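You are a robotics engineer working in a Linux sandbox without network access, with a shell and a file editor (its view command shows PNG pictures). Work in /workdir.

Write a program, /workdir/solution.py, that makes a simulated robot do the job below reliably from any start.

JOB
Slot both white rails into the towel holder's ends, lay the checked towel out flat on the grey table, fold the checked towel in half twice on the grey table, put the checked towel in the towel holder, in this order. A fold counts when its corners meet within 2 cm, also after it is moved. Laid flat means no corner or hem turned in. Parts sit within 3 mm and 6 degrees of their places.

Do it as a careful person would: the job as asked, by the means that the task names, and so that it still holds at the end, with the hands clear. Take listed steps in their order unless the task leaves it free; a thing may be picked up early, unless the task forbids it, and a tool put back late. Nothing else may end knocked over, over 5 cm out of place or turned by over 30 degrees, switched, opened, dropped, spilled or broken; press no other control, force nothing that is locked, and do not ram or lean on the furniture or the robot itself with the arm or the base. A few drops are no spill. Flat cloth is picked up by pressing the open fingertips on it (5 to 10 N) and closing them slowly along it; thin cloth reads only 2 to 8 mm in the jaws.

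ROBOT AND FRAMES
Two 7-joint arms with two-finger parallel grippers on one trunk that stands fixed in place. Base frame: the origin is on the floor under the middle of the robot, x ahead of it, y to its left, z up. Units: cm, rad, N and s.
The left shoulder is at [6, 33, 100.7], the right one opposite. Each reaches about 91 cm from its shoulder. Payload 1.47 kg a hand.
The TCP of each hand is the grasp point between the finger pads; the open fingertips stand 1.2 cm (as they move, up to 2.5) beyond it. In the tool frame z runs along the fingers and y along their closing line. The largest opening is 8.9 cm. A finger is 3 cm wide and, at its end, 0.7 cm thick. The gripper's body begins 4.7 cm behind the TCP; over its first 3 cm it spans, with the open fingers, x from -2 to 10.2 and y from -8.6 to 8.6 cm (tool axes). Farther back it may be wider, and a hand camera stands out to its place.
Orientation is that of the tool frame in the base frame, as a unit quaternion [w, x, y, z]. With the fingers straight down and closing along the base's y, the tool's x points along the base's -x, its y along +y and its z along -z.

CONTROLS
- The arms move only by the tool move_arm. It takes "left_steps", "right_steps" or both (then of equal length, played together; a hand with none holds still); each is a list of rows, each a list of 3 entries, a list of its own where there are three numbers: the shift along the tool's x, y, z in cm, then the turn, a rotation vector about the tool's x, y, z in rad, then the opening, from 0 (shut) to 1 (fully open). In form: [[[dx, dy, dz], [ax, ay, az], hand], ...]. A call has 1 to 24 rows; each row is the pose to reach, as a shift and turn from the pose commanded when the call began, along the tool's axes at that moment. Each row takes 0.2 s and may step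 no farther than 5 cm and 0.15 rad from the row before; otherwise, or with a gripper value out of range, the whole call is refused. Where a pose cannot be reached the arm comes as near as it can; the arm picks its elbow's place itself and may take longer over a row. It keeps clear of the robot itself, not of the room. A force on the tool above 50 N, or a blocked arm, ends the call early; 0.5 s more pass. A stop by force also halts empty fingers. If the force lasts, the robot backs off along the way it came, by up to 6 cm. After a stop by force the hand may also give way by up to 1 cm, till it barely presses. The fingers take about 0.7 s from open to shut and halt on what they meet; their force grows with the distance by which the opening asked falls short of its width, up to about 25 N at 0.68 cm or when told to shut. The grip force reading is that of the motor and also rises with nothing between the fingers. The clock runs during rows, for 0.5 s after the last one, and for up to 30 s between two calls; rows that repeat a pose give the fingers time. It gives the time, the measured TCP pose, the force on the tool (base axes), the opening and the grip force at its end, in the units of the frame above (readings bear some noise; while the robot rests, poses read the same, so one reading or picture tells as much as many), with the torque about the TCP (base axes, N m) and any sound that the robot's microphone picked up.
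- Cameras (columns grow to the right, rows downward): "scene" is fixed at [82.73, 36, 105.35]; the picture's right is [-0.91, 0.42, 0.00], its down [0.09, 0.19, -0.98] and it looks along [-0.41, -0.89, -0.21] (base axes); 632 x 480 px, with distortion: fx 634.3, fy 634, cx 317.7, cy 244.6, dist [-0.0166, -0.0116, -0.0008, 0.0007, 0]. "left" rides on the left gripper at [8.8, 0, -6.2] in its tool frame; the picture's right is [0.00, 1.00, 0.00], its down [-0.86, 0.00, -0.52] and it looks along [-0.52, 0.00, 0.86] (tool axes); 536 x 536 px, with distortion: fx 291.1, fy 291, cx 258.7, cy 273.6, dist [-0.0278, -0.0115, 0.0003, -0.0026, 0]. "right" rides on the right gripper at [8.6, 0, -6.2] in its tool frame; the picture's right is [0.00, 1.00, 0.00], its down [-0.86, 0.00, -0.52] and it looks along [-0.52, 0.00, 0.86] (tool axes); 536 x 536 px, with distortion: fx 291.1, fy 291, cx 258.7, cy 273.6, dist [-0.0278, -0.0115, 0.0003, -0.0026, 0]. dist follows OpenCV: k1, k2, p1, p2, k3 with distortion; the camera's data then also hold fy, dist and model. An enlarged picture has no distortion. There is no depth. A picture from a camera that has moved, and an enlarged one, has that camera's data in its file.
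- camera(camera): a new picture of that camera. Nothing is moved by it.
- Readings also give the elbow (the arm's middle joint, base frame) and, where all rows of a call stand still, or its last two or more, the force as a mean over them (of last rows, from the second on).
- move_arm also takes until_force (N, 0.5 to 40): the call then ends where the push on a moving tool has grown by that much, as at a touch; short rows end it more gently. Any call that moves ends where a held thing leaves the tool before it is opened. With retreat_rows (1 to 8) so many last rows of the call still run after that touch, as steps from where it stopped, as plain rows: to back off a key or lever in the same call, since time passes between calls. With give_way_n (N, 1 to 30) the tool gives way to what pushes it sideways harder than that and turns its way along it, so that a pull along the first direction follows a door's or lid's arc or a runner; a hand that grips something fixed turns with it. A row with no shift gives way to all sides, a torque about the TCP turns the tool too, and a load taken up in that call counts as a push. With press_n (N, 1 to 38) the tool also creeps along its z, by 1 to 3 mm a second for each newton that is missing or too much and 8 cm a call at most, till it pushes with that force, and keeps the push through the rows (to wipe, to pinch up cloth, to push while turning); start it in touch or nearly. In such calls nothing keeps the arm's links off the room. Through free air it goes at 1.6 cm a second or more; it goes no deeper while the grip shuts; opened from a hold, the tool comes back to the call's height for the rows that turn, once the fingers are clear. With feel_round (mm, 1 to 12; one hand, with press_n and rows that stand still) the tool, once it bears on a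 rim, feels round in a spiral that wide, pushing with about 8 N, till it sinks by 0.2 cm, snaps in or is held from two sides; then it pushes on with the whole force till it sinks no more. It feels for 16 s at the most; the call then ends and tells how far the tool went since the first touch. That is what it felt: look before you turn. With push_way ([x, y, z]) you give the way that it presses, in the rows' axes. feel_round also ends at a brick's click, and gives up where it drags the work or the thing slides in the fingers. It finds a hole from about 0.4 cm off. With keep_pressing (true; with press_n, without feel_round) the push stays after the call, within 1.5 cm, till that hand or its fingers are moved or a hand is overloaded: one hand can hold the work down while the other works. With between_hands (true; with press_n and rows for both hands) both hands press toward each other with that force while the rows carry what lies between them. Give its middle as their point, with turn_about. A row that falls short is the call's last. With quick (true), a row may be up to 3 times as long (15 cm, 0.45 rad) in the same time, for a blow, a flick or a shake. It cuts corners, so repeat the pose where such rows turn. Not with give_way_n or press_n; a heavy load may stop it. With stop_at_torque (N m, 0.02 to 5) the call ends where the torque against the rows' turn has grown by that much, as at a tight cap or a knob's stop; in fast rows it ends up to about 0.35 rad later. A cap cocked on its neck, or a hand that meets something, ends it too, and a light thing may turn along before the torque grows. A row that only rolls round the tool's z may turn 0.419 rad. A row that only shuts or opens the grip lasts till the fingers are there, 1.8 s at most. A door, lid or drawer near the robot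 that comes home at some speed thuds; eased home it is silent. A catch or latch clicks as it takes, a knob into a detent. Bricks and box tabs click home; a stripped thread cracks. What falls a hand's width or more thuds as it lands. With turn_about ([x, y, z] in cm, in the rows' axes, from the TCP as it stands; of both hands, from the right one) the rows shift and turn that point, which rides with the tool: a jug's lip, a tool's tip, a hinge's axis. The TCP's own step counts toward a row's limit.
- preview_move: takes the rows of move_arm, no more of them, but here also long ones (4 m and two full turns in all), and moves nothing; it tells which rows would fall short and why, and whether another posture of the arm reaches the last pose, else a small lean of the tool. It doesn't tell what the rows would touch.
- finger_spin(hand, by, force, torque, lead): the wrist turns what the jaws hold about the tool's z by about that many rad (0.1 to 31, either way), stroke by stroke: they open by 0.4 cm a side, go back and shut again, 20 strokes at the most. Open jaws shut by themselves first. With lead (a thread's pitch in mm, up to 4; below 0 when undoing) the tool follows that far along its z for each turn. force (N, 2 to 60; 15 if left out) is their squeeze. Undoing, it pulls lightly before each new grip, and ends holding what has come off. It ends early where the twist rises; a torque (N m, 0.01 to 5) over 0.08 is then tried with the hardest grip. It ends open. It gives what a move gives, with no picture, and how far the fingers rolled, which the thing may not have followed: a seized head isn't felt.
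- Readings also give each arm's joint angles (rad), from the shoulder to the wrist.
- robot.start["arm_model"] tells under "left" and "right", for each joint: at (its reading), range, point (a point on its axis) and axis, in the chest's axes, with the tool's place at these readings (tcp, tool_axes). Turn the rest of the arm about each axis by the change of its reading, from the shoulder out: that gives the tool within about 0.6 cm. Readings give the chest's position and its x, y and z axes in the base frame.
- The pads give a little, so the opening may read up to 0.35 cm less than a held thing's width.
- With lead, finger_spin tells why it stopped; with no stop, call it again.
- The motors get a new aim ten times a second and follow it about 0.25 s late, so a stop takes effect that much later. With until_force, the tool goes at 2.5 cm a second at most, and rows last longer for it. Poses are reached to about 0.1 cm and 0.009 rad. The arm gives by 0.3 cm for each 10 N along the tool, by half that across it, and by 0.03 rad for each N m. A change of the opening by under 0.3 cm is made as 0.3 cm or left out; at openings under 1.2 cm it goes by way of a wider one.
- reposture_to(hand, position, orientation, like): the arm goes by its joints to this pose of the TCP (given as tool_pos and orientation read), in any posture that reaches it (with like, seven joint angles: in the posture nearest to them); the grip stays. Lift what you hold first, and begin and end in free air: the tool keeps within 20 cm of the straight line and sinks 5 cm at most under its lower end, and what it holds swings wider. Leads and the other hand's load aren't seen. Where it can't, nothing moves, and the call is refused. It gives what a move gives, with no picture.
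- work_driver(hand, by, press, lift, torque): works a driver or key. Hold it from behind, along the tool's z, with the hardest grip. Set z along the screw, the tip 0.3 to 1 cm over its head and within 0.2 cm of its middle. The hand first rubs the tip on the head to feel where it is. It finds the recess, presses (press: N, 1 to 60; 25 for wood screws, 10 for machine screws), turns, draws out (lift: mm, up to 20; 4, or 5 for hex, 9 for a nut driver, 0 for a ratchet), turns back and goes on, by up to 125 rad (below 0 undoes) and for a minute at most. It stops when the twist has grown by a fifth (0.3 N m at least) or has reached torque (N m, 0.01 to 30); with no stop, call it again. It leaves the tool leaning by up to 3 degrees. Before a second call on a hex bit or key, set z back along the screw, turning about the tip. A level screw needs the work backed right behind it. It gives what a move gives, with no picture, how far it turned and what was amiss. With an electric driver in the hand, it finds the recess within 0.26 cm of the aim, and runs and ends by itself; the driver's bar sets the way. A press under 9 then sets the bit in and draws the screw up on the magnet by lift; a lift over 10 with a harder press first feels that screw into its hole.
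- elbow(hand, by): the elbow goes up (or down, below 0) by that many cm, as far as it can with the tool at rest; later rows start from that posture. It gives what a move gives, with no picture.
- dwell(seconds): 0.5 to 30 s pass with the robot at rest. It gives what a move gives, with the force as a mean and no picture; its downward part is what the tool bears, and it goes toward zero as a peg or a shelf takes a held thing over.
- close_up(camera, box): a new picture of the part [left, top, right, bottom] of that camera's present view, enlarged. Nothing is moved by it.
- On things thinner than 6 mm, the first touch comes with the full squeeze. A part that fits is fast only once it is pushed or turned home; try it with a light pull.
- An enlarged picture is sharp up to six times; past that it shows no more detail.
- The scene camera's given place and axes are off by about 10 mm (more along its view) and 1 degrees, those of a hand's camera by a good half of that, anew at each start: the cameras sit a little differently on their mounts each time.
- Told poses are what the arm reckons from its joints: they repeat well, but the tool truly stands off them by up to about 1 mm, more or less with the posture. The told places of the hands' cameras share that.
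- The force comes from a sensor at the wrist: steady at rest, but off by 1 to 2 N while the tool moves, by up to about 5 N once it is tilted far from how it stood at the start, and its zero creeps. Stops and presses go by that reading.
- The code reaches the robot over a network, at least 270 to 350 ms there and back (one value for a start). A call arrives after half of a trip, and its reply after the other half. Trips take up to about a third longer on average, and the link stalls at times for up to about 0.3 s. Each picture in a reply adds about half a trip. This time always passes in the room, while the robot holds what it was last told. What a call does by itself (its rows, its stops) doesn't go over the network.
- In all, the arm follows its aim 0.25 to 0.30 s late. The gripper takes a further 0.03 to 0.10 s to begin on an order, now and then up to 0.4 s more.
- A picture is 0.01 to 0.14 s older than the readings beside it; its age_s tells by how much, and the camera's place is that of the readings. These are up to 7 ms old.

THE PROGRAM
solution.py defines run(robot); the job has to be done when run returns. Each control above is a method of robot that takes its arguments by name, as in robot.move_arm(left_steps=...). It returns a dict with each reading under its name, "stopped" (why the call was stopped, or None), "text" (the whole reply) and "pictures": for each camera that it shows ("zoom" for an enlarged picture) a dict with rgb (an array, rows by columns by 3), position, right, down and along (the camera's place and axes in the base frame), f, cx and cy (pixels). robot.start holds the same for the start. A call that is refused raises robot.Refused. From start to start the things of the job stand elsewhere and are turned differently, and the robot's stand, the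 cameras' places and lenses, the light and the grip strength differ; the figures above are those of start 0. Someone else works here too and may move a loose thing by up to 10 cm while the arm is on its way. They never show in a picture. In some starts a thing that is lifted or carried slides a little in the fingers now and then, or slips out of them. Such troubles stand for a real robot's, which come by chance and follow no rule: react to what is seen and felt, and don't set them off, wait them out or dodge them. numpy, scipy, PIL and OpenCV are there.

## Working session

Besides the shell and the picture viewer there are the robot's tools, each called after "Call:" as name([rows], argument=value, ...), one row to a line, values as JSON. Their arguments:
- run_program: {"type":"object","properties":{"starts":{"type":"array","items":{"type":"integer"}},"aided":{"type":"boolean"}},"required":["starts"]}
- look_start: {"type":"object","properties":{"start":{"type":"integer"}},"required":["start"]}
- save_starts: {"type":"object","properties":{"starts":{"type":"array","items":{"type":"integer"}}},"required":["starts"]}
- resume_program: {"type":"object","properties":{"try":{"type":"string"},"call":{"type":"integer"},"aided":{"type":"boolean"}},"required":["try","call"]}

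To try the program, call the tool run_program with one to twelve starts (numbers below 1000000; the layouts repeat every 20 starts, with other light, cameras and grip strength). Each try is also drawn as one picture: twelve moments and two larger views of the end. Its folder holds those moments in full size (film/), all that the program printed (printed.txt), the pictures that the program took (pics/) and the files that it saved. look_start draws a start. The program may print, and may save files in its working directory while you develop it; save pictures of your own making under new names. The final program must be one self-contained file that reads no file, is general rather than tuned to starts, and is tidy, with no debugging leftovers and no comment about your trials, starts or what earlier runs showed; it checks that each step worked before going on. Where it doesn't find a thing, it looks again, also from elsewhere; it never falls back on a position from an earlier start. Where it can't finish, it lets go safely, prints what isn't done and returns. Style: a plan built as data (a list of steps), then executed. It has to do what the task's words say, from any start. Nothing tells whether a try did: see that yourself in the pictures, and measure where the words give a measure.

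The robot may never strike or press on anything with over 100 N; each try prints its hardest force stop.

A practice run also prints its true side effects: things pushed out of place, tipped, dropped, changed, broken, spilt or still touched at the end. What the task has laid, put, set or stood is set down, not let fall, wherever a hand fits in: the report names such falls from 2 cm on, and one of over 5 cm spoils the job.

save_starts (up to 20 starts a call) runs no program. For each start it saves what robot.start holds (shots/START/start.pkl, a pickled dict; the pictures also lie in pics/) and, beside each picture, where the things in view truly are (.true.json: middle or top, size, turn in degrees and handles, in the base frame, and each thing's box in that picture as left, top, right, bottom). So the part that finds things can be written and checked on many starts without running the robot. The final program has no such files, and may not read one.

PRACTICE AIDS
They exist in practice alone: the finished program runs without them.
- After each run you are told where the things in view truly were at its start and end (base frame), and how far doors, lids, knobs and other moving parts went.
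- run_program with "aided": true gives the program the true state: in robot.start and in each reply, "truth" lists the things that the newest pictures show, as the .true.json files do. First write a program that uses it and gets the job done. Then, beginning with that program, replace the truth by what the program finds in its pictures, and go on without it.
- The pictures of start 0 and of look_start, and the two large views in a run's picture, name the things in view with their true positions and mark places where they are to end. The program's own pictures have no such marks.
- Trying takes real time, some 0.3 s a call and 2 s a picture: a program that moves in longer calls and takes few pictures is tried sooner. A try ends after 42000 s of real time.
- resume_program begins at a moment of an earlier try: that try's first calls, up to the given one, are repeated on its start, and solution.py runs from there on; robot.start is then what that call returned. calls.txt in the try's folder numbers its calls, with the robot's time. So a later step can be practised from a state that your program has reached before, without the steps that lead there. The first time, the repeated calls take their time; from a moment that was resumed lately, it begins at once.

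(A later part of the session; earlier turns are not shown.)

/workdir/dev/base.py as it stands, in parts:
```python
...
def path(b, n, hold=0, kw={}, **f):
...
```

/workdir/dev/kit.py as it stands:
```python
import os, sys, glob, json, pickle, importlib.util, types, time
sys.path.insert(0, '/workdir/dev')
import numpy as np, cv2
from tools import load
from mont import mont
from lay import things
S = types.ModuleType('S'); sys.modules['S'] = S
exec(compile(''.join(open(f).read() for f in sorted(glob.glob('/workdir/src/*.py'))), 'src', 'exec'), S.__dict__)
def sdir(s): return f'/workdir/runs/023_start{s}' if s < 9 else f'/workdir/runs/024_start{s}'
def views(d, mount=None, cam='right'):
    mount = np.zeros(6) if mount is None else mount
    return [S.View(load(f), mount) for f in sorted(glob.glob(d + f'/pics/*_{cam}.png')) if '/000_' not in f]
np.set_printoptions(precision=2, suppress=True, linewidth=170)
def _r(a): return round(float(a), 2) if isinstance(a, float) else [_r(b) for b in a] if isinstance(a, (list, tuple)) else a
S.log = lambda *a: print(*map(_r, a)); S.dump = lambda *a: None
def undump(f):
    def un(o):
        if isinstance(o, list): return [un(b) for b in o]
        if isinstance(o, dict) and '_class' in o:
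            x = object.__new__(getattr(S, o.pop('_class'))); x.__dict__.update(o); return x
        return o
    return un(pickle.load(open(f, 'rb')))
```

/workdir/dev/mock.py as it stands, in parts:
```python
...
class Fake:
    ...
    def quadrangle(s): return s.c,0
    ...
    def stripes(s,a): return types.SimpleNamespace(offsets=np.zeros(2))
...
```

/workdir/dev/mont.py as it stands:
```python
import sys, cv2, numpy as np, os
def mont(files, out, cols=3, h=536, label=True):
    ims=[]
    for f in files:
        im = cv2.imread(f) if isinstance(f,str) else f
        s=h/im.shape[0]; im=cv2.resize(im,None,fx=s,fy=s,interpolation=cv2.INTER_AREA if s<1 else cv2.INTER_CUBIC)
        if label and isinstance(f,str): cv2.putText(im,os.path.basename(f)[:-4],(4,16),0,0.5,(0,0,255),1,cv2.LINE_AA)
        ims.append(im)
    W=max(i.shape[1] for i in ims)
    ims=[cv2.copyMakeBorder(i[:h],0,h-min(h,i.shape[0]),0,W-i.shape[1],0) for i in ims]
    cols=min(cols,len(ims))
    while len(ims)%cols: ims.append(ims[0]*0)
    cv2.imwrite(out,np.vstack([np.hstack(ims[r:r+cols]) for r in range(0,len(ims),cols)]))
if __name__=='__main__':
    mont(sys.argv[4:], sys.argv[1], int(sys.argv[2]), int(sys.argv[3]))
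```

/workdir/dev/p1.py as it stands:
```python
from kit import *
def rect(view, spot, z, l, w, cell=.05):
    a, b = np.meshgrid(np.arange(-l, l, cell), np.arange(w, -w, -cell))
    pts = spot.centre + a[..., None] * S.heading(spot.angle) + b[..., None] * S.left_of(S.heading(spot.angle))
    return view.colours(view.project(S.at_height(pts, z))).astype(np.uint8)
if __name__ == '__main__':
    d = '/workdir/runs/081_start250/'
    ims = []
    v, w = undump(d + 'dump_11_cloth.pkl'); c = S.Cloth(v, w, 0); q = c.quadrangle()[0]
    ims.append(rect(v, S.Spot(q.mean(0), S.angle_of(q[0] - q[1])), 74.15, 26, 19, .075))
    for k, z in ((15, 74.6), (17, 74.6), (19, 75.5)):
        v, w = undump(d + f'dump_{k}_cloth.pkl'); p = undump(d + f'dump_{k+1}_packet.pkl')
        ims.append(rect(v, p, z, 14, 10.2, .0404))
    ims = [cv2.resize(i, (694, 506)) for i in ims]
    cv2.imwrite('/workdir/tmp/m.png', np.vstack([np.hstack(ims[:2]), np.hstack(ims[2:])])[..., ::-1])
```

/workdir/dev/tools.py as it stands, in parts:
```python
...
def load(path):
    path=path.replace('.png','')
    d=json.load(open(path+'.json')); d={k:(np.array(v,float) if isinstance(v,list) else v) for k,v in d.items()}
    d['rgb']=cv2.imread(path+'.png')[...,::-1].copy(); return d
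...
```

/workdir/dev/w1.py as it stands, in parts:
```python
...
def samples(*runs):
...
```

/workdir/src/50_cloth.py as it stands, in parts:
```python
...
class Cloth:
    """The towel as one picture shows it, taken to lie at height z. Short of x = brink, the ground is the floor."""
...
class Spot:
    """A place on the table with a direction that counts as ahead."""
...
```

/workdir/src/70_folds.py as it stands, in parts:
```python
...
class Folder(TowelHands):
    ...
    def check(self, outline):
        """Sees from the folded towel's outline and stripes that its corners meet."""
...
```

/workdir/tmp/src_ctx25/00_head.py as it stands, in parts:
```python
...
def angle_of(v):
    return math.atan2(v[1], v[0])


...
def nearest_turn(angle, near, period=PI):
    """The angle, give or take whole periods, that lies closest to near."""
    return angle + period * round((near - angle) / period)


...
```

```bash
cd /workdir; cat dev/w3.py; cat dev/w4.py; grep -n "def observe" -A32 src/60_towel.py
```

```text
from kit import *
from scipy import ndimage
import math
P=5.93
def stripes(pts, angle):
    best=None
    for a in angle+np.linspace(-.12,.12,49):
        h=np.histogram((pts@S.heading(a))%P,bins=120,range=(0,P))[0].astype(float)
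        h=ndimage.gaussian_filter1d(h,6,mode='wrap')
        if best is None or h.max()>best[0]: best=(h.max(),a,(np.argmax(h)+.5)*P/120)
    return best[1:]
F=pickle.load(open('/workdir/tmp/feat.pkl','rb'))
for s in sorted(F,key=lambda s:s['spread']):
    C=s['C']; Q=s['quad']; q=Q[np.argmax(Q@[1,-1])]; e=Q[np.argmax(Q@[1,1])]; m=Q[np.argmax(Q@[-1,1])]
    w=s['white']; w=w[w[:,0]>-6]-q
    (au,pu),(av,pv)=stripes(w,math.pi),stripes(w,math.pi/2)
    N=np.array([S.heading(au),S.heading(av)])
    top=np.argmax(C[:,2]); T=C[[top,3-top,top^2,top^1],:2]
    cands=[q+np.linalg.solve(N,[S.nearest_turn(pu-du,1,P),S.nearest_turn(pv-dv,1,P)]) for du in (5.93,5.93) for dv in (4.35,5.2)]
    k=np.argmin([np.linalg.norm(c-T[0]) for c in cands]); c0=cands[k]
    off=abs((w@N.T-[pu,pv]+P/2)%P-P/2).min(1); mis=(off>.7).sum()*.14**2
    cr=S.unit(e-m); hem=S.left_of(N[0]); e0=S.crossing((c0,hem),(m,cr)); Wt=np.linalg.norm(e0-c0)
    d=S.unit(c0-e0); c1=e0+(33.1-Wt)*(d-2*(d@cr)*cr)
    o=s['outline']; o=o[np.linalg.norm(o-q,axis=1)<4]; pr=(-(o-c0)@N.T).max(0)
    s.update(c0=c0,c1=c1,T=T,pr=pr,mis=mis,Wt=Wt,q=q)
    if __name__=='__main__': print(s['run'][:3],s['run'][-3:],s['kind'],'%4.1f'%s['spread'],top,k,'e0',*('%4.1f'%x for x in c0-T[0]),'| true',*('%4.1f %4.1f,'%tuple(t-T[0]) for t in T[1:]),'| c1',*('%4.1f'%x for x in c1-c0),'| pr %4.1f %4.1f'%(pr[0],-pr[1]),'mis %.1f str %.1f'%(mis,s['stray']))
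from w3 import *
import itertools
R=[]
for s in sorted(F,key=lambda s:s['spread']):
    c1=s['c1']-s['c0']; pr=s['pr']
    e=[]
    for pts in ([(0,0),(-.5,-pr[1]),(pr[0],c1[1]+.4)], [(0,0),(-.5,-pr[1]),((pr[0]+c1[0])/2,c1[1]+.4)], [(0,0),(-.6*pr[1],-pr[1]),(pr[0]-.1,max(c1[1]+.4,0))]):
        e.append(max(math.dist(a,b) for a,b in itertools.combinations(pts,2)))
    R.append((s['run'][-3:]+s['kind'],s['spread'],*e))
G=np.array([r[1:] for r in R if r[1]<=2])
print('err mean/sd',(G[:,1:]-G[:,:1]).mean(0),(G[:,1:]-G[:,:1]).std(0))
print('; '.join('%s %.1f: %.1f %.1f %.1f'%r for r in R if r[1]>2 or max(r[2:])>1.75))
123:    def observe(self, distance=46, z=CLOTH_Z):
124-        """The whole towel as seen from above; it is looked for all round where it was last."""
125-        self.arms.park(["left"])
126-        others = [self.lane.centre, self.holder.centre[:2], self.lane.at(-10, 25), self.lane.at(20), self.lane.at(-20)]
127-        for _ in range(8):
128-            try:
129-                view = self.eye.look(self.where, distance)
130-                cloth = Cloth(view, self.where, self.table.edge, z)
131-                dump("cloth", (view, self.where))
132-            except Trouble:
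133-                if not others:
134-                    raise
135-                self.where, distance = others.pop(0), 55
136-                continue
137-            self.where = cloth.centre
138-            if not len(cloth.cut_at):
139-                self.cloth = cloth
140-                log("cloth", cloth.centre, cloth.area, [round(c.flaw, 1) for c in cloth.corners()[:4]])
141-                return cloth
142-            self.where, distance = 0.8 * cloth.centre + 0.2 * cloth.cut_at.mean(0), min(distance + 5, 58)
143-        raise Trouble("the towel could not be brought into view")
144-
145-    def glance(self, point, height):
146-        """The towel near a point, seen from the right while the left hand holds it."""
147-        self.arms.go({"right": fingertips_at("right", at_height(point + [0, -2], TABLE_Z + height), PI / 2, FULL_GAP)}, rest=1)
148-        view = self.eye.snap()
149-        dump("cloth", (view, point))
150-        truth()
151-        return Cloth(view, point, self.table.edge)
152-
153-    def corner_grips(self, hand, corner, extra):
154-        """The ways to pinch a corner, each a cost, a point, a yaw and the turn that then points the cloth at the other hand.
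155-
```

```bash
cd /workdir/dev; cat > w5.py <<'E'
from kit import *
from w1 import samples
import math, multiprocessing as mp
S.truth=lambda *a:None
def un(o):
    if isinstance(o,list): return [un(b) for b in o]
    if isinstance(o,dict) and '_class' in o:
        x=object.__new__(getattr(S,o['_class'])); x.__dict__.update({k:un(v) for k,v in o.items() if k!='_class'}); return x
    return o
def one(s):
    out=[]; S.log=lambda *a:out.append(a)
    d=os.path.dirname(s['file']); n=int(s['file'].split('_')[-2])
    fs=sorted((f for f in glob.glob(d+'/dump_*_cloth.pkl') if int(f.split('_')[-2])<n),key=lambda f:-int(f.split('_')[-2]))
    flat=None
    for f in fs[:8]:
        try: c=S.Cloth(*undump(f),0)
        except S.Trouble: continue
        if c.area>1450: flat=c; break
    if flat is None: return None
    q=flat.quadrangle()[0]; ang=S.nearest_turn(S.angle_of(q[1]-q[0]),0)
    outline={'c1':S.HALF,'c3':S.STOWED}.get(s['kind'],S.QUARTER)
    sp=types.SimpleNamespace(table=types.SimpleNamespace(room=lambda *a:np.ones(1)))
    def obs(dist,z): sp.cloth=S.Cloth(*undump(s['file']),0,z); return sp.cloth
    sp.observe=obs
    fo=object.__new__(S.Folder); fo.spreader=sp; fo.margins=flat.stripes(ang).offsets
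    p=s['packet']; 
    if s['kind']=='c1':
        hem=S.angle_of(s['C'][:,:2].mean(0)-p.centre); p=S.Spot(p.centre,hem)
    fo.packet=p
    try: fo.check(outline); ok=True
    except S.Trouble: ok=False
    sp_=[a for a in out if a[0]=='spread'][0]
    top=s['C'][np.argmin(np.linalg.norm(s['C'][:,:2]-sp_[4],axis=1))]
    return s['run'],s['kind'],s['spread'],ok,round(sp_[1],1),round(sp_[3],1),fo.margins.round(2),round(np.linalg.norm(top[:2]-sp_[4]),1)
if __name__=='__main__':
    L=list(samples(*sys.argv[1:])) if len(sys.argv)>1 else pickle.load(open('/workdir/tmp/samples.pkl','rb'))
    with mp.Pool(4) as P: R=[r for r in P.map(one,L) if r]
    for r in sorted(R,key=lambda r:(r[1],r[2])):
        if len(sys.argv)>1 or (r[2]<=2)!=r[3] or r[2]>2: print(*r)
    print(len(R),'false rejects',sum(r[2]<=2 and not r[3] for r in R),'misses',sum(r[2]>2 and r[3] for r in R))
    M=np.array([r[6] for r in R]); print(np.unique(M.round(1),axis=0).tolist())
E
nproc; time python3 w5.py
```

```text
2multiprocessing.pool.RemoteTraceback: 
"""
Traceback (most recent call last):
  File "/workdir/dev/w5.py", line 28, in one
    hem=S.angle_of(s['C'][:,:2].mean(0)-p.centre); p=S.Spot(p.centre,hem)
                                        ^^^^^^^^
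AttributeError: 'tuple' object has no attribute 'centre'
"""

The above exception was the direct cause of the following exception:

Traceback (most recent call last):
  File "/workdir/dev/w5.py", line 37, in <module>
    with mp.Pool(4) as P: R=[r for r in P.map(one,L) if r]
                                        ~~~~~^^^^^^^
AttributeError: 'tuple' object has no attribute 'centre'

real	0m5.438s
user	0m8.780s
sys	0m0.968s
```

```bash
cd /workdir/dev; sed -i "s/    p=s\['packet'\]; /    p=s['packet']; p=S.Spot(*p) if isinstance(p,tuple) else p/" w5.py; time python3 w5.py
```

```text
084_start282 c1 2.2 True 0.6 0.0 [4.92 5.31] 0.4
091_start302 c1 2.2 True 0.3 2.5 [0.17 5.11] 0.4
084_start282 c1 2.3 True 1.4 2.0 [4.92 5.31] 0.7
091_start302 c1 2.4 True 0.2 0.0 [0.17 5.11] 0.3
094_start322 c1 2.5 True 0.3 0.0 [0.22 5.21] 0.2
091_start304 c1 2.6 True 0.4 0.0 [5.41 5.26] 0.5
084_start286 c1 2.7 True 0.5 0.2 [5.86 4.87] 0.4
084_start286 c1 2.7 True 0.6 0.4 [5.86 4.87] 0.4
084_start294 c1 2.7 True 1.0 0.0 [4.62 5.31] 0.8
091_start308 c1 2.8 True 0.4 0.0 [0.02 4.47] 0.2
078_start230 c1 4.4 False 1.1 0.0 [5.51 5.16] 0.7
094_start318 c1 5.1 True 0.5 0.0 [0.12 4.82] 0.4
091_start308 c2 2.1 True 1.3 0.0 [0.02 4.47] 0.3
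082_start266 c2 2.7 False 2.3 0.0 [0.32 5.21] 0.0
082_start260 c2 2.8 True 1.3 0.0 [0.17 5.02] 0.2
082_start267 c2 2.8 True 1.2 0.0 [0.32 5.11] 0.4
082_start272 c2 2.8 True 1.2 0.1 [5.26 4.37] 0.2
094_start320 c2 2.8 True 2.1 0.0 [0.07 5.16] 0.3
082_start272 c2 2.9 True 1.2 0.0 [5.26 4.37] 0.2
082_start272 c2 3.0 True 1.4 0.0 [5.26 4.37] 0.1
094_start312 c2 3.0 True 1.5 0.0 [4.97 4.03] 0.4
094_start313 c2 3.3 False 2.5 0.0 [0.32 5.11] 0.1
091_start302 c2 4.5 False 3.5 0.1 [0.17 5.11] 0.3
094_start318 c2 4.6 True 1.6 0.0 [0.12 4.82] 0.3
094_start322 c2 6.0 False 2.3 1.4 [0.22 5.21] 0.6
078_start227 c2 21.8 False 0.4 4.0 [5.11 5.16] 0.4
081_start244 c2 22.1 False 0.6 6.9 [0.47 5.26] 0.7
094_start312 c3 1.4 False 2.2 0.0 [4.97 4.03] 0.4
081_start250 c3 2.3 True 1.9 0.1 [0.02 5.02] 0.3
094_start320 c3 2.8 False 3.3 0.0 [0.07 5.16] 0.4
094_start320 c3 2.8 False 3.3 0.0 [0.07 5.16] 0.4
094_start323 c3 2.8 False 2.8 0.5 [0.27 5.11] 0.4
082_start272 c3 2.9 True 1.7 0.0 [5.26 4.37] 0.1
082_start267 c3 3.0 False 2.7 0.0 [0.32 5.11] 0.4
094_start313 c3 3.1 False 3.3 0.0 [0.32 5.11] 0.1
094_start313 c3 3.1 False 3.3 0.0 [0.32 5.11] 0.1
094_start315 c3 3.7 False 3.6 2.4 [0.17 5.31] 3.9
094_start315 c3 3.7 False 3.6 2.3 [0.17 5.31] 3.9
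094_start319 c3 4.4 False 3.7 1.0 [0.42 5.31] 0.9
094_start318 c3 5.3 False 2.6 0.0 [0.12 4.82] 0.3
094_start322 c3 5.9 False 3.6 5.0 [0.22 5.21] 0.8
094_start322 c3 5.9 False 3.6 5.2 [0.22 5.21] 0.8
094_start312 c3 7.4 False 6.1 19.8 [0.07 5.16] 0.7
094_start312 c3 7.4 False 5.5 19.2 [0.07 5.16] 0.8
094_start321 c3 13.3 False 1.2 9.8 [5.31 5.11] 0.4
081_start243 c3 13.7 False 1.9 30.5 [0.17 4.82] 2.1
082_start267 sl 2.8 True 1.4 0.0 [0.32 5.11] 0.5
094_start320 sl 2.8 True 2.0 0.0 [0.07 5.16] 0.3
082_start272 sl 2.9 True 1.3 0.0 [5.26 4.37] 0.2
094_start312 sl 3.0 True 1.5 0.0 [4.97 4.03] 0.4
094_start313 sl 3.2 False 2.4 0.0 [0.32 5.11] 0.1
094_start318 sl 4.6 True 1.9 0.0 [0.12 4.82] 0.4
094_start322 sl 6.0 True 2.1 0.5 [0.22 5.21] 0.6
151 false rejects 1 misses 28
[[0.0, 4.5], [0.0, 5.0], [0.1, 4.7], [0.1, 4.8], [0.1, 5.0], [0.1, 5.2], [0.1, 5.3], [0.2, 4.8], [0.2, 4.9], [0.2, 5.0], [0.2, 5.1], [0.2, 5.2], [0.2, 5.3], [0.3, 5.1], [0.3, 5.2], [0.4, 5.3], [0.5, 5.3], [4.6, 5.3], [4.9, 5.3], [5.0, 4.0], [5.1, 5.1], [5.1, 5.2], [5.2, 5.1], [5.3, 4.4], [5.3, 5.1], [5.4, 5.3], [5.5, 5.2], [5.9, 4.5], [5.9, 4.8], [5.9, 4.9], [5.9, 5.1], [5.9, 5.3]]
real	0m40.085s
user	1m12.059s
sys	0m4.492s
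```

```bash
cd /workdir/dev; sed -i 's/if len(sys.argv)>1 or (r\[2\]<=2)!=r\[3\] or r\[2\]>2: print(\*r)/if os.environ.get("ALL") or len(sys.argv)>1 or (r[2]<=2)!=r[3] or r[2]>2: print(*r)/' w5.py; ALL=1 python3 w5.py | grep " c1 " | sort -t'[' -k2 -n | awk '{print $1,$3,$5,$7,$8,$9}' | paste - - ; for r in 084_start282 084_start294 082_start272 094_start312; do echo $r; grep -B6 -m1 "STEP.*pinch its middle" ../runs/$r/log.txt | cut -c1-260; done
```

```text
081_start250 0.9 0.5 [0.02 5.02] 0.2	091_start308 2.8 0.4 [0.02 4.47] 0.2
084_start290 0.9 0.6 [0.07 4.72] 0.1	094_start312 0.9 0.3 [0.07 5.16] 0.3
094_start320 0.7 0.4 [0.07 5.16] 0.3	081_start247 0.9 0.5 [0.12 4.72] 0.2
084_start285 0.9 1.1 [0.12 4.97] 0.4	084_start285 1.0 0.5 [0.12 4.97] 0.4
091_start301 0.7 0.3 [0.12 5.26] 0.3	094_start318 5.1 0.5 [0.12 4.82] 0.4
081_start242 0.3 0.3 [0.17 5.16] 0.2	081_start242 0.3 1.0 [0.17 5.16] 0.1
081_start243 0.7 0.4 [0.17 4.82] 0.1	082_start260 0.7 0.3 [0.17 5.02] 0.2
084_start283 0.7 0.3 [0.17 5.21] 0.3	084_start288 1.1 0.3 [0.17 4.97] 0.1
091_start302 2.2 0.3 [0.17 5.11] 0.4	091_start302 2.4 0.2 [0.17 5.11] 0.3
091_start306 0.6 0.3 [0.17 5.26] 0.1	091_start311 0.9 0.5 [0.17 4.92] 0.2
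094_start315 0.3 0.3 [0.17 5.31] 0.1	078_start221 0.6 0.2 [0.22 5.07] 0.3
081_start245 0.7 0.2 [0.22 5.11] 0.1	081_start245 0.7 0.6 [0.22 5.11] 0.1
084_start287 0.6 0.1 [0.22 5.31] 0.2	091_start303 0.7 0.2 [0.22 5.21] 0.1
094_start316 0.7 0.3 [0.22 4.97] 0.1	094_start322 2.5 0.3 [0.22 5.21] 0.2
091_start309 0.3 0.3 [0.27 5.16] 0.2	094_start314 0.8 0.3 [0.27 5.21] 0.2
094_start323 0.3 0.3 [0.27 5.11] 0.1	082_start266 0.5 0.1 [0.32 5.21] 0.2
082_start267 1.0 0.3 [0.32 5.11] 0.4	091_start300 0.9 0.2 [0.32 5.21] 0.1
094_start313 0.8 0.3 [0.32 5.11] 0.1	082_start262 0.5 0.7 [0.37 5.26] 0.3
082_start262 0.6 0.2 [0.37 5.26] 0.1	094_start319 0.9 0.3 [0.42 5.31] 0.3
081_start244 0.5 0.0 [0.47 5.26] 0.4	084_start294 2.7 1.0 [4.62 5.31] 0.8
084_start282 2.2 0.6 [4.92 5.31] 0.4	084_start282 2.3 1.4 [4.92 5.31] 0.7
094_start312 0.8 0.6 [4.97 4.03] 0.4	078_start227 0.6 1.1 [5.11 5.16] 1.1
082_start273 0.6 0.6 [5.11 5.07] 0.3	078_start235 1.0 0.4 [5.21 5.07] 0.1
082_start265 1.0 0.3 [5.26 4.37] 0.1	082_start265 1.0 0.9 [5.26 4.37] 0.1
082_start272 0.6 0.3 [5.26 4.37] 0.2	091_start307 0.5 0.5 [5.26 5.11] 0.2
094_start321 0.8 0.3 [5.31 5.11] 0.5	091_start304 2.6 0.4 [5.41 5.26] 0.5
078_start230 4.4 1.1 [5.51 5.16] 0.7	084_start286 2.7 0.5 [5.86 4.87] 0.4
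084_start286 2.7 0.6 [5.86 4.87] 0.4	084_start297 0.7 0.6 [5.86 4.82] 0.1
078_start228 0.5 0.6 [5.91 5.11] 0.3	078_start231 0.9 0.3 [5.91 5.11] 0.5
084_start280 1.2 0.8 [5.91 4.47] 0.5	094_start317 0.5 0.6 [5.91 5.26] 0.4
084_start282
far hem [ 68.82 -12.8 ] -0.13 28.0 [0.27, 0.15, 0.17, 0.19, 0.29, 0.33, 0.19]
smooth 5.41 8.63
dragged [['left', array([78.29,  0.06, 74.31]), array([-1.1,  1.3,  4.2]), array([ 0.38, -0.05])], ['right', array([ 74.85, -27.7 ,  74.27]), array([-1.1,  0.2,  3.6]), array([ 0.37, -0.05])]]
cloth [ 53.87 -11.72] 1592.13 [0.3, 0.5, 0.6, 0.7]
   TRUTH [[-25.4, -14.5, 0.1], [-21.4, 18.2, 1.1], [25.2, 14.4, 0.1], [21.8, -18.1, 0.2]] [ 54.05 -11.8 ] 1.0 75.1 pairs [47.3 46.8 33.  32.7 58.3 56.4]
flat? [47.59 33.53 47.15 33.3 ] 0.63 [0.45, 0.48, 0.31, 0.63] [ 79.46   2.52  32.11   7.19  28.56 -26.16  75.5  -30.55]
STEP pinch its middle 592.3
084_start294
far hem [71.74  2.48] -0.04 28.02 [-0.51, -0.51, -0.49, -0.39, -0.3, -0.19, -0.09]
smooth 5.16 5.86
dragged [['left', array([78.76, 16.24, 74.19]), array([-1.6, -0.6,  5.2]), array([ 0.16, -0.01])], ['right', array([ 77.56, -11.68,  74.14]), array([-0.8,  0.4,  4.9]), array([ 0.16, -0.  ])]]
cloth [54.8   3.02] 1576.33 [0.3, 0.4, 0.5, 0.9]
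   TRUTH [[-24.6, -16.2, 0.1], [-22.5, 16.6, 1.2], [23.9, 16.0, 0.1], [23.0, -16.4, 0.1]] [55.15  2.95] 1.0 75.2 pairs [47.6 46.4 32.9 32.4 58.3 56.2]
flat? [47.38 33.8  46.7  32.81] 0.66 [0.15, 0.66, 0.38, 0.58] [ 79.35  18.85  32.    20.36  30.79 -13.42  77.49 -13.9 ]
STEP pinch its middle 685.6
082_start272
far hem [74.01  3.95] -0.01 27.97 [0.13, 0.01, 0.04, -0.01, 0.04, 0.16, 0.16]
smooth 1.75 6.59
dragged [['left', array([79.99, 17.87, 74.21]), array([-1.6,  0.7,  5.3]), array([0.26, 0.01])], ['right', array([ 79.73, -10.08,  74.24]), array([-0.8, -0.1,  5. ]), array([ 0.26, -0.  ])]]
cloth [56.79  4.15] 1587.91 [0.3, 0.4, 0.4, 0.5]
   TRUTH [[-23.4, 16.9, 0.3], [-23.9, -16.0, 0.1], [23.5, -16.8, 0.4], [23.7, 16.0, 0.2]] [56.68  4.02] 1.0 74.8 pairs [47.1 47.4 32.9 32.8 57.8 57.4]
flat? [47.3  33.48 47.41 33.19] 0.57 [0.46, 0.57, 0.47, 0.24] [ 80.66  20.38  33.37  21.28  32.92 -12.2   80.32 -12.81]
STEP pinch its middle 586.6
094_start312
STEP press its near corners down 405.8
flick right [33.43 20.34] 2.83 [35.47 18.28 74.66] [-0.  0.]
flick left [ 33.22 -13.05] 3.71 [ 35.83 -10.37  74.7 ] [ 0. -0.]
cloth [56.72  3.21] 1560.9 [0.3, 0.4, 0.4, 0.7]
   TRUTH [[23.5, -16.9, 0.6], [23.6, 16.1, 0.1], [-23.6, 16.9, 0.1], [-23.7, -16.1, 0.3]] [57.05  3.7 ] 1.0 74.7 pairs [47.2 47.2 33.  33.  58.  57.2]
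flat? [46.75 33.26 46.99 32.91] 0.56 [0.4, 0.16, 0.56, 0.29] [ 80.19  19.27  33.45  20.24  33.21 -13.02  80.19 -13.64]
STEP pinch its middle 446.0
```

Call:
run_program(starts=[324,325,326,327,328,329,330,331,332,333,334,335], aided=true)

```text
start 324: the program ran to its end; ended at 654 s after 243 calls; force stops 0; side effects: none; picture: runs/102_start324/film.png
truly, at the start (base frame, cm): towel holder middle [43.1, -46.6, 76.5], turned 74.0 degrees; white rail middle [42.1, -50.1, 76.9], turned 164.0 degrees; white rail middle [44.1, -43.2, 76.9], turned 164.0 degrees; checked towel middle [46.0, -5.2, 76.3], its own corners [[36.2, -6.8, 74.1], [42.9, -14.6, 74.9], [59.2, 3.3, 74.1], [40.2, -8.6, 78.7]], 18% lying open; grey table top [58.5, -18.0, 74.0], turned 90.0 degrees; towel holder top [43.1, -46.6, 74.8], turned 74.0 degrees
truly, at the end (base frame, cm): towel holder middle [43.2, -46.7, 76.5], turned 74.0 degrees; white rail middle [28.4, -42.4, 76.9], turned 74.0 degrees; white rail middle [58.2, -51.1, 76.9], turned 74.0 degrees; checked towel middle [43.0, -46.8, 75.2], its own corners [[50.9, -57.6, 75.6], [53.6, -56.0, 75.0], [52.5, -57.3, 74.9], [50.8, -57.8, 75.1]], 27% lying open; grey table top [58.5, -18.0, 74.0], turned 90.0 degrees; towel holder top [43.2, -46.7, 74.8], turned 74.0 degrees
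Could not see that it lies folded in the holder: the towel's corners do not meet.
Could not see that it lies folded in the holder: the towel's corners do not meet.
time cap

start 325: the program ran to its end; ended at 1417 s after 496 calls; force stops 0; side effects: none; picture: runs/102_start325/film.png
truly, at the start (base frame, cm): towel holder middle [48.4, -42.4, 76.5], turned 83.0 degrees; white rail middle [48.0, -46.0, 76.9], turned 173.0 degrees; white rail middle [48.8, -38.9, 76.9], turned 173.0 degrees; checked towel middle [56.0, -10.1, 76.3], its own corners [[46.2, -11.8, 74.1], [52.9, -19.6, 74.9], [69.2, -1.7, 74.1], [50.2, -13.6, 78.7]], 18% lying open; grey table top [68.5, -23.0, 74.0], turned 90.0 degrees; towel holder top [48.4, -42.4, 74.8], turned 83.0 degrees; laundry tub middle [70.9, 23.9, 78.2], turned -114.0 degrees
truly, at the end (base frame, cm): towel holder middle [48.5, -42.5, 76.5], turned 84.0 degrees; white rail middle [33.1, -40.7, 76.9], turned 84.0 degrees; white rail middle [63.9, -44.2, 76.9], turned 84.0 degrees; checked towel middle [46.8, -42.4, 75.4], its own corners [[57.4, -52.0, 75.1], [55.4, -52.4, 74.9], [55.1, -52.4, 75.5], [59.1, -49.8, 75.1]], 26% lying open; grey table top [68.5, -23.0, 74.0], turned 90.0 degrees; towel holder top [48.5, -42.5, 74.8], turned 84.0 degrees
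Could not take it by a hem: no corner lies next to the held one.
Could not lay the towel flat: the towel's far hem does not lie open.
Could not gather its closed edge: the jaws do not catch the layers of the folded towel neatly.
Could not gather its closed edge: the jaws do not catch the layers of the folded towel neatly.
Could not see that it lies folded in the holder: the towel's corners do not meet.
Could not see that it lies folded in the holder: the towel's corners do not meet.
time cap

start 326: the program ran to its end; ended at 635 s after 224 calls; force stops 0; side effects: none; picture: runs/102_start326/film.png
truly, at the start (base frame, cm): towel holder middle [47.7, -45.7, 76.5], turned 161.0 degrees; white rail middle [51.1, -46.8, 76.9], turned -109.0 degrees; white rail middle [44.3, -44.5, 76.9], turned -109.0 degrees; checked towel middle [46.0, -10.1, 76.3], its own corners [[36.2, -11.8, 74.1], [42.9, -19.6, 74.9], [59.2, -1.7, 74.1], [40.2, -13.6, 78.7]], 18% lying open; grey table top [58.5, -23.0, 74.0], turned 90.0 degrees; towel holder top [47.7, -45.7, 74.8], turned 161.0 degrees
truly, at the end (base frame, cm): towel holder middle [47.8, -45.7, 76.5], turned 161.0 degrees; white rail middle [42.6, -60.5, 76.9], turned 161.0 degrees; white rail middle [53.0, -31.0, 76.9], turned 161.0 degrees; checked towel middle [63.6, -0.3, 75.0], its own corners [[46.7, -13.4, 74.9], [63.4, -18.3, 77.4], [52.3, 12.7, 75.0], [56.7, 16.5, 75.8]], 46% lying open; grey table top [58.5, -23.0, 74.0], turned 90.0 degrees; towel holder top [47.8, -45.7, 74.8], turned 161.0 degrees; laundry tub middle [58.3, 28.5, 78.2], turned -64.0 degrees
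Could not lay the towel flat: the towel has left the jaws.
Could not take it by a hem: no corner lies next to the held one.
Could not take it by a hem: right hand out of reach, approached as far as the arm can: row 1 (row 1: the arm would meet the other arm; short by 2.5 cm and 0.0 rad).
Could not take the towel by a corner: reposture_to was refused: it found no way there; nothing moved.
time cap

start 327: the program ran to its end; ended at 1020 s after 344 calls; force stops 0; side effects: none; picture: runs/102_start327/film.png
truly, at the start (base frame, cm): towel holder middle [59.2, -48.1, 76.5], turned -143.0 degrees; white rail middle [62.1, -45.9, 76.9], turned -53.0 degrees; white rail middle [56.3, -50.2, 76.9], turned -53.0 degrees; checked towel middle [61.0, -10.1, 76.3], its own corners [[51.2, -11.8, 74.1], [57.9, -19.6, 74.9], [74.2, -1.7, 74.1], [55.2, -13.6, 78.7]], 18% lying open; grey table top [73.5, -23.0, 74.0], turned 90.0 degrees; towel holder top [59.2, -48.1, 74.8], turned -143.0 degrees
truly, at the end (base frame, cm): towel holder middle [59.2, -48.0, 76.5], turned -143.0 degrees; white rail middle [49.8, -35.6, 76.9], turned 37.0 degrees; white rail middle [68.6, -60.4, 76.9], turned 37.0 degrees; checked towel middle [60.3, -48.6, 75.3], its own corners [[61.2, -34.8, 75.0], [61.3, -34.8, 75.2], [60.6, -35.0, 75.4], [59.3, -35.1, 74.9]], 26% lying open; grey table top [73.5, -23.0, 74.0], turned 90.0 degrees; towel holder top [59.2, -48.0, 74.8], turned -143.0 degrees
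Could not lay the towel flat: the towel has left the jaws.
Could not take it by a hem: no corner lies next to the held one.
Could not see that it lies folded in the holder: the towel's corners do not meet.
Could not see that it lies folded in the holder: the towel's corners do not meet.
time cap

start 328: the program ran to its end; ended at 742 s after 243 calls; force stops 0; side effects: none; picture: runs/102_start328/film.png
truly, at the start (base frame, cm): towel holder middle [55.4, -29.6, 76.5], turned -128.0 degrees; white rail middle [57.6, -26.7, 76.9], turned -38.0 degrees; white rail middle [53.2, -32.4, 76.9], turned -38.0 degrees; checked towel middle [61.0, -0.1, 76.3], its own corners [[51.2, -1.8, 74.1], [57.9, -9.6, 74.9], [74.2, 8.3, 74.1], [55.2, -3.6, 78.7]], 18% lying open; grey table top [73.5, -13.0, 74.0], turned 90.0 degrees; towel holder top [55.4, -29.6, 74.8], turned -128.0 degrees
truly, at the end (base frame, cm): towel holder middle [55.5, -29.6, 76.5], turned -128.0 degrees; white rail middle [43.1, -20.0, 76.9], turned 52.0 degrees; white rail middle [67.8, -39.1, 76.9], turned 52.0 degrees; checked towel middle [62.0, 5.1, 75.6], its own corners [[42.5, 12.0, 74.3], [53.9, 14.3, 75.7], [85.0, 3.3, 74.1], [69.6, -1.5, 74.1]], 29% lying open; grey table top [73.5, -13.0, 74.0], turned 90.0 degrees; towel holder top [55.5, -29.6, 74.8], turned -128.0 degrees
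Could not lay the towel flat: stopped in row 11 (right hand): the held thing left the tool; the commanded pose is now the measured one.
Could not take the opposite corner: the towel does not hang from a corner.
Could not take it by a hem: no corner lies next to the held one.
Could not take it by a hem: no corner lies next to the held one.
time cap

start 329: the program ran to its end; ended at 605 s after 214 calls; force stops 0; side effects: none; picture: runs/102_start329/film.png
truly, at the start (base frame, cm): towel holder middle [41.6, -49.0, 76.5], turned -24.0 degrees; white rail middle [38.3, -47.6, 76.9], turned 66.0 degrees; white rail middle [44.9, -50.5, 76.9], turned 66.0 degrees; checked towel middle [46.0, -10.1, 76.3], its own corners [[36.2, -11.8, 74.1], [42.9, -19.6, 74.9], [59.2, -1.7, 74.1], [40.2, -13.6, 78.7]], 18% lying open; grey table top [58.5, -23.0, 74.0], turned 90.0 degrees; towel holder top [41.6, -49.0, 74.8], turned -24.0 degrees
truly, at the end (base frame, cm): towel holder middle [41.6, -49.0, 76.5], turned -24.0 degrees; white rail middle [35.4, -63.3, 76.9], turned 156.0 degrees; white rail middle [48.0, -34.8, 76.9], turned 156.0 degrees; checked towel middle [54.1, -13.2, 74.3], its own corners [[73.5, -14.9, 74.5], [48.9, 4.9, 74.2], [47.2, 5.5, 74.1], [73.4, -14.9, 74.1]], 48% lying open; grey table top [58.5, -23.0, 74.0], turned 90.0 degrees; towel holder top [41.6, -49.0, 74.8], turned -24.0 degrees
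Could not pinch its new middle: the jaws do not catch the lower layer.
Could not see that the first fold meets: the towel's corners do not meet.
Could not see that the first fold meets: the towel's corners do not meet.
time cap

start 330: the program ran to its end; ended at 1154 s after 402 calls; force stops 0; side effects: none; picture: runs/102_start330/film.png
truly, at the start (base frame, cm): towel holder middle [56.7, -55.3, 76.5], turned -102.0 degrees; white rail middle [57.5, -51.8, 76.9], turned -12.0 degrees; white rail middle [56.0, -58.8, 76.9], turned -12.0 degrees; checked towel middle [51.0, -20.2, 76.3], its own corners [[41.2, -21.8, 74.1], [47.9, -29.6, 74.9], [64.2, -11.7, 74.1], [45.2, -23.6, 78.7]], 18% lying open; grey table top [63.5, -33.0, 74.0], turned 90.0 degrees; towel holder top [56.7, -55.3, 74.8], turned -102.0 degrees
truly, at the end (base frame, cm): towel holder middle [56.7, -55.3, 76.5], turned -102.0 degrees; white rail middle [71.9, -58.4, 76.9], turned -101.0 degrees; white rail middle [41.5, -52.1, 76.9], turned -101.0 degrees; checked towel middle [57.2, -54.4, 75.2], its own corners [[48.9, -43.9, 75.9], [47.6, -45.4, 75.7], [48.8, -43.1, 75.6], [49.1, -43.2, 75.6]], 27% lying open; grey table top [63.5, -33.0, 74.0], turned 90.0 degrees; towel holder top [56.7, -55.3, 74.8], turned -102.0 degrees
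Could not slot the first rail: stopped in row 6 (right hand): the held thing left the tool; the commanded pose is now the measured one.
Could not see that it lies folded in the holder: the towel's corners do not meet.
Could not see that it lies folded in the holder: the towel's corners do not meet.
time cap

start 331: the program ran to its end; ended at 686 s after 223 calls; force stops 0; side effects: none; picture: runs/102_start331/film.png
truly, at the start (base frame, cm): towel holder middle [55.1, -57.5, 76.5], turned 88.0 degrees; white rail middle [54.9, -61.1, 76.9], turned 178.0 degrees; white rail middle [55.2, -53.9, 76.9], turned 178.0 degrees; checked towel middle [56.0, -20.2, 76.3], its own corners [[46.2, -21.8, 74.1], [52.9, -29.6, 74.9], [69.2, -11.7, 74.1], [50.2, -23.6, 78.7]], 18% lying open; grey table top [68.5, -33.0, 74.0], turned 90.0 degrees; towel holder top [55.1, -57.5, 74.8], turned 88.0 degrees
truly, at the end (base frame, cm): towel holder middle [55.1, -57.6, 76.5], turned 88.0 degrees; white rail middle [39.6, -56.9, 76.9], turned 88.0 degrees; white rail middle [70.7, -58.1, 76.9], turned 88.0 degrees; checked towel middle [60.9, -16.1, 75.3], its own corners [[48.4, -25.0, 74.1], [42.4, -10.6, 74.8], [72.8, -27.5, 74.1], [79.8, -23.0, 74.1]], 37% lying open; grey table top [68.5, -33.0, 74.0], turned 90.0 degrees; towel holder top [55.1, -57.6, 74.8], turned 88.0 degrees
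Could not slot the second rail: stopped in row 11 (right hand): the held thing left the tool; the commanded pose is now the measured one.
Could not lay the towel flat: stopped in row 11 (left hand): the held thing left the tool; the commanded pose is now the measured one.
time cap

start 332: the program ran to its end; ended at 638 s after 237 calls; force stops 0; side effects: none; picture: runs/102_start332/film.png
truly, at the start (base frame, cm): towel holder middle [48.4, -33.4, 76.5], turned 101.0 degrees; white rail middle [49.1, -36.9, 76.9], turned -169.0 degrees; white rail middle [47.8, -29.8, 76.9], turned -169.0 degrees; checked towel middle [56.0, -0.1, 76.3], its own corners [[46.2, -1.8, 74.1], [52.9, -9.6, 74.9], [69.2, 8.3, 74.1], [50.2, -3.6, 78.7]], 18% lying open; grey table top [68.5, -13.0, 74.0], turned 90.0 degrees; towel holder top [48.4, -33.4, 74.8], turned 101.0 degrees
truly, at the end (base frame, cm): towel holder middle [48.7, -29.5, 76.5], turned 89.0 degrees; white rail middle [33.1, -29.3, 76.9], turned -91.0 degrees; white rail middle [64.2, -29.7, 76.9], turned 89.0 degrees; checked towel middle [47.8, -30.2, 75.3], its own corners [[58.5, -38.5, 76.0], [59.4, -36.6, 75.6], [58.7, -38.7, 75.3], [58.2, -38.8, 75.6]], 26% lying open; grey table top [68.5, -13.0, 74.0], turned 90.0 degrees; towel holder top [48.7, -29.5, 74.8], turned 89.0 degrees
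[]

start 333: the program ran to its end; ended at 1010 s after 325 calls; force stops 0; side effects: none; picture: runs/102_start333/film.png
truly, at the start (base frame, cm): towel holder middle [47.0, -60.3, 76.5], turned 171.0 degrees; white rail middle [50.6, -60.9, 76.9], turned -99.0 degrees; white rail middle [43.5, -59.7, 76.9], turned -99.0 degrees; checked towel middle [46.0, -25.1, 76.3], its own corners [[36.2, -26.8, 74.1], [42.9, -34.6, 74.9], [59.2, -16.7, 74.1], [40.2, -28.6, 78.7]], 18% lying open; grey table top [58.5, -38.0, 74.0], turned 90.0 degrees; towel holder top [47.0, -60.3, 74.8], turned 171.0 degrees; laundry tub middle [54.3, 8.7, 78.2], turned -79.0 degrees
truly, at the end (base frame, cm): towel holder middle [47.0, -60.3, 76.5], turned 171.0 degrees; white rail middle [49.5, -44.9, 76.9], turned -9.0 degrees; white rail middle [44.5, -75.7, 76.9], turned -9.0 degrees; checked towel middle [49.2, -24.6, 74.3], its own corners [[22.7, -36.5, 74.1], [30.3, -4.5, 75.8], [76.2, -14.1, 74.5], [69.6, -42.7, 74.1]], 95% lying open; grey table top [58.5, -38.0, 74.0], turned 90.0 degrees; towel holder top [47.0, -60.3, 74.8], turned 171.0 degrees
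Could not lay the towel flat: move_arm was refused: row 18 steps farther than a row can; nothing moved.
Could not lay the towel flat: the towel's far hem does not lie open.
time cap

start 334: the program ran to its end; ended at 601 s after 224 calls; force stops 0; side effects: none; picture: runs/102_start334/film.png
truly, at the start (base frame, cm): towel holder middle [48.7, -38.6, 76.5], turned -20.0 degrees; white rail middle [45.3, -37.4, 76.9], turned 70.0 degrees; white rail middle [52.1, -39.8, 76.9], turned 70.0 degrees; checked towel middle [51.0, -5.2, 76.3], its own corners [[41.2, -6.8, 74.1], [47.9, -14.6, 74.9], [64.2, 3.3, 74.1], [45.2, -8.6, 78.7]], 18% lying open; grey table top [63.5, -18.0, 74.0], turned 90.0 degrees; towel holder top [48.7, -38.6, 74.8], turned -20.0 degrees
truly, at the end (base frame, cm): towel holder middle [48.7, -38.6, 76.5], turned -20.0 degrees; white rail middle [54.0, -24.0, 76.9], turned -20.0 degrees; white rail middle [43.5, -53.3, 76.9], turned -20.0 degrees; checked towel middle [49.0, -39.9, 75.2], its own corners [[60.3, -32.9, 76.2], [60.1, -31.8, 75.1], [61.5, -33.1, 74.9], [61.1, -33.7, 75.4]], 27% lying open; grey table top [63.5, -18.0, 74.0], turned 90.0 degrees; towel holder top [48.7, -38.6, 74.8], turned -20.0 degrees
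Could not see that it lies folded in the holder: the towel's corners do not meet.
Could not see that it lies folded in the holder: the towel's corners do not meet.
time cap

start 335: the program ran to its end; ended at 526 s after 193 calls; force stops 0; side effects: none; picture: runs/102_start335/film.png
truly, at the start (base frame, cm): towel holder middle [56.2, -51.6, 76.5], turned -74.0 degrees; white rail middle [55.2, -48.2, 76.9], turned 16.0 degrees; white rail middle [57.2, -55.1, 76.9], turned 16.0 degrees; checked towel middle [51.0, -10.2, 76.3], its own corners [[41.2, -11.8, 74.1], [47.9, -19.6, 74.9], [64.2, -1.7, 74.1], [45.2, -13.6, 78.7]], 18% lying open; grey table top [63.5, -23.0, 74.0], turned 90.0 degrees; towel holder top [56.2, -51.6, 74.8], turned -74.0 degrees; laundry tub middle [68.4, 27.6, 78.2], turned -117.0 degrees
truly, at the end (base frame, cm): towel holder middle [56.1, -51.6, 76.5], turned -74.0 degrees; white rail middle [71.1, -47.3, 76.9], turned -74.0 degrees; white rail middle [41.2, -55.9, 76.9], turned -74.0 degrees; checked towel middle [55.4, -3.5, 74.3], its own corners [[62.9, 8.0, 74.8], [63.3, 7.3, 74.1], [64.6, 7.0, 74.1], [64.6, 6.2, 75.4]], 27% lying open; grey table top [63.5, -23.0, 74.0], turned 90.0 degrees; towel holder top [56.1, -51.6, 74.8], turned -74.0 degrees
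Could not see that the second fold meets: the towel's corners do not meet.
Could not see that the second fold meets: the towel's corners do not meet.
time cap
```

```bash
cd /workdir; python3 dev/hist.py 102 2>&1 | cut -c1-420
```

```text
102_start324 r R1 R2 
   C 133 (0.23) D (0.44) H s52 (0.52) s30 LB F 286 (0.23,0.0) (0.23,0.36) P1 451 (0.31,0.23) F1 c1 {0.5} P2 501 (0.36) (0.68) F2 hold c2 {1.4} slide scoop 603 (0.68) tow c3 {3.3} !!<t.'s corners do not meet> c3 {3.3} !!<t.'s corners do not meet>
102_start325 r R1 R2 
   C 152 (0.45) D (0.45) H s52 !!<no corner lies next to the held one> 
   C 274 (0.36) D (0.25) H s52 (0.36) s21 LB F 428 !!<t.'s far hem does not lie open> 
   C 449 (0.25) D (0.39) H s52 (0.2) s30 LB F 600 (0.45,0.25) flick flick TURN (0.28,0.25) (0.59,0.25) P1 964 (0.39,0.25) F1 c1 {0.6} P2 1022 (0.2) (0.39) (0.53) F2 hold c2 {1.7} slide scoop 1138 (1.29) (1.37) (1.37) !!<the jaws do not catch the layers of the fold> c2 {1.8} slide scoop 1237 (1.4) (1.32) (1.32) !!<the jaws do not catch the layers of the fold> c2 {2.2} slide scoop 1337 (1.32) (0.73) tow c3 {4.8} !!<t.'
102_start326 r R1 R2 
   C 128 (0.27) D (0.27) H s52 (0.31) s30 LB F 283 (0.35,0.23) !!<t. has left the jaws> 
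   C 380 (0.39) D (0.2) H s51 !!<no corner lies next to the held one> 
   C 499 (0.31) D (0.23) H s52 !!<right hand out of reach, approached as far a> 
   C 611 !!<reposture_to was refused: it found no way th>
102_start327 r R1 R2 
   C 140 (0.44) D (0.76) (0.52) H s49 (0.48) s24 LB F 322 (0.68,0.2) !!<t. has left the jaws> 
   C 424 (0.44) D (0.32) H s47 !!<no corner lies next to the held one> 
   C 533 (0.24) D (0.16) (0.24) H s52 (0.4) s22 LB F 703 (0.2,0.32) P1 803 (0.24,0.44) F1 c1 {0.9} P2 853 (0.4) (0.6) F2 hold c2 {1.5} slide scoop 960 (0.84) tow c3 {2.0} !!<t.'s corners do not meet> c3 {2.0} !!<t.'s corners do not meet>
102_start328 r R1 R2 
   C 141 (0.25) D (0.31) H s51 (0.45) s26 LB F 294 (0.25,0.17) !!<stopped in row 11 (right hand): the held thi> 
   C 395 (0.53) D !!<t. does not hang from a corner> 
   C 486 (0.64) D (0.48) H s39 !!<no corner lies next to the held one> 
   C 597 (0.25) D (0.39) H s51 !!<no corner lies next to the held one>
102_start329 r R1 R2 
   C 126 (0.53) D (0.03) (0.27) H s52 (0.27) s30 LB F 301 (0.41,0.48) P1 406 (0.27,0.32) F1 c1 {0.7} P2 468 (0.2) (0.41) (1.28) (1.24) (1.21) !!<the jaws do not catch the lower layer> c1 {1.8} !!<t.'s corners do not meet> c1 {1.8} !!<t.'s corners do not meet>
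102_start330 r R1 !!<stopped in row 6 (right hand): the held thin> r R1 R2 
   C 175 (0.32) D (0.11) (0.35) H s52 (0.35) s30 LB F 342 (0.41,0.43) flick TURN (0.27,0.19) (0.32,0.51) flick TURN (0.27,0.35) (0.27,0.32) P1 925 (0.32,0.32) F1 c1 {0.9} P2 978 (0.19) (0.35) (0.51) F2 hold c2 {3.7} slide scoop 1099 (0.84) tow c3 {2.7} !!<t.'s corners do not meet> c3 {2.7} !!<t.'s corners do not meet>
102_start331 r R1 R2 !!<stopped in row 11 (right hand): the held thi> r R1 R2 
   C 175 (0.64) D (0.56) H s52 (0.28) s30 LB F 332 (0.2,0.32) flick flick TURN (0.4,0.28) (0.2,0.24) !!<stopped in row 11 (left hand): the held thin>
102_start332 r R1 R2 
   C 142 (0.53) D (0.0) (0.29) H s51 (0.24) s27 LB F 305 (0.44,0.24) P1 436 (0.33,0.33) F1 c1 {0.8} P2 494 (0.4) (0.64) F2 hold c2 {1.9} slide scoop 594 (0.77) tow c3 {2.5} END 632
102_start333 r R1 R2 
   C 127 (0.47) D (0.25) H s49 (0.29) s30 LB F 278 (0.61,0.32) !!<move_arm was refused: row 18 steps farther t> 
   C 420 (0.25) D (0.43) H s52 (0.22) s25 LB F 561 (0.25,0.65) flick TURN (0.22,0.25) (0.4,0.25) flick flick flick TURN !!<t.'s far hem does not lie open>
102_start334 r R1 R2 
   C 125 (0.32) D (0.24) H s52 (0.32) s22 LB F 274 (0.28,0.28) P1 380 (0.28,0.28) F1 c1 {0.8} P2 430 (0.24) (0.41) (0.69) F2 hold c2 {1.8} slide scoop 550 (0.69) tow c3 {2.2} !!<t.'s corners do not meet> c3 {2.2} !!<t.'s corners do not meet>
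102_start335 r R1 R2 
   C 131 (0.44) D (0.48) H s52 (0.24) s25 LB F 278 (0.53,0.4) P1 376 (0.33,0.35) F1 c1 {0.5} P2 431 (0.4) (0.4) F2 hold c2 {2.5} !!<t.'s corners do not meet> c2 {2.5} !!<t.'s corners do not meet>
```

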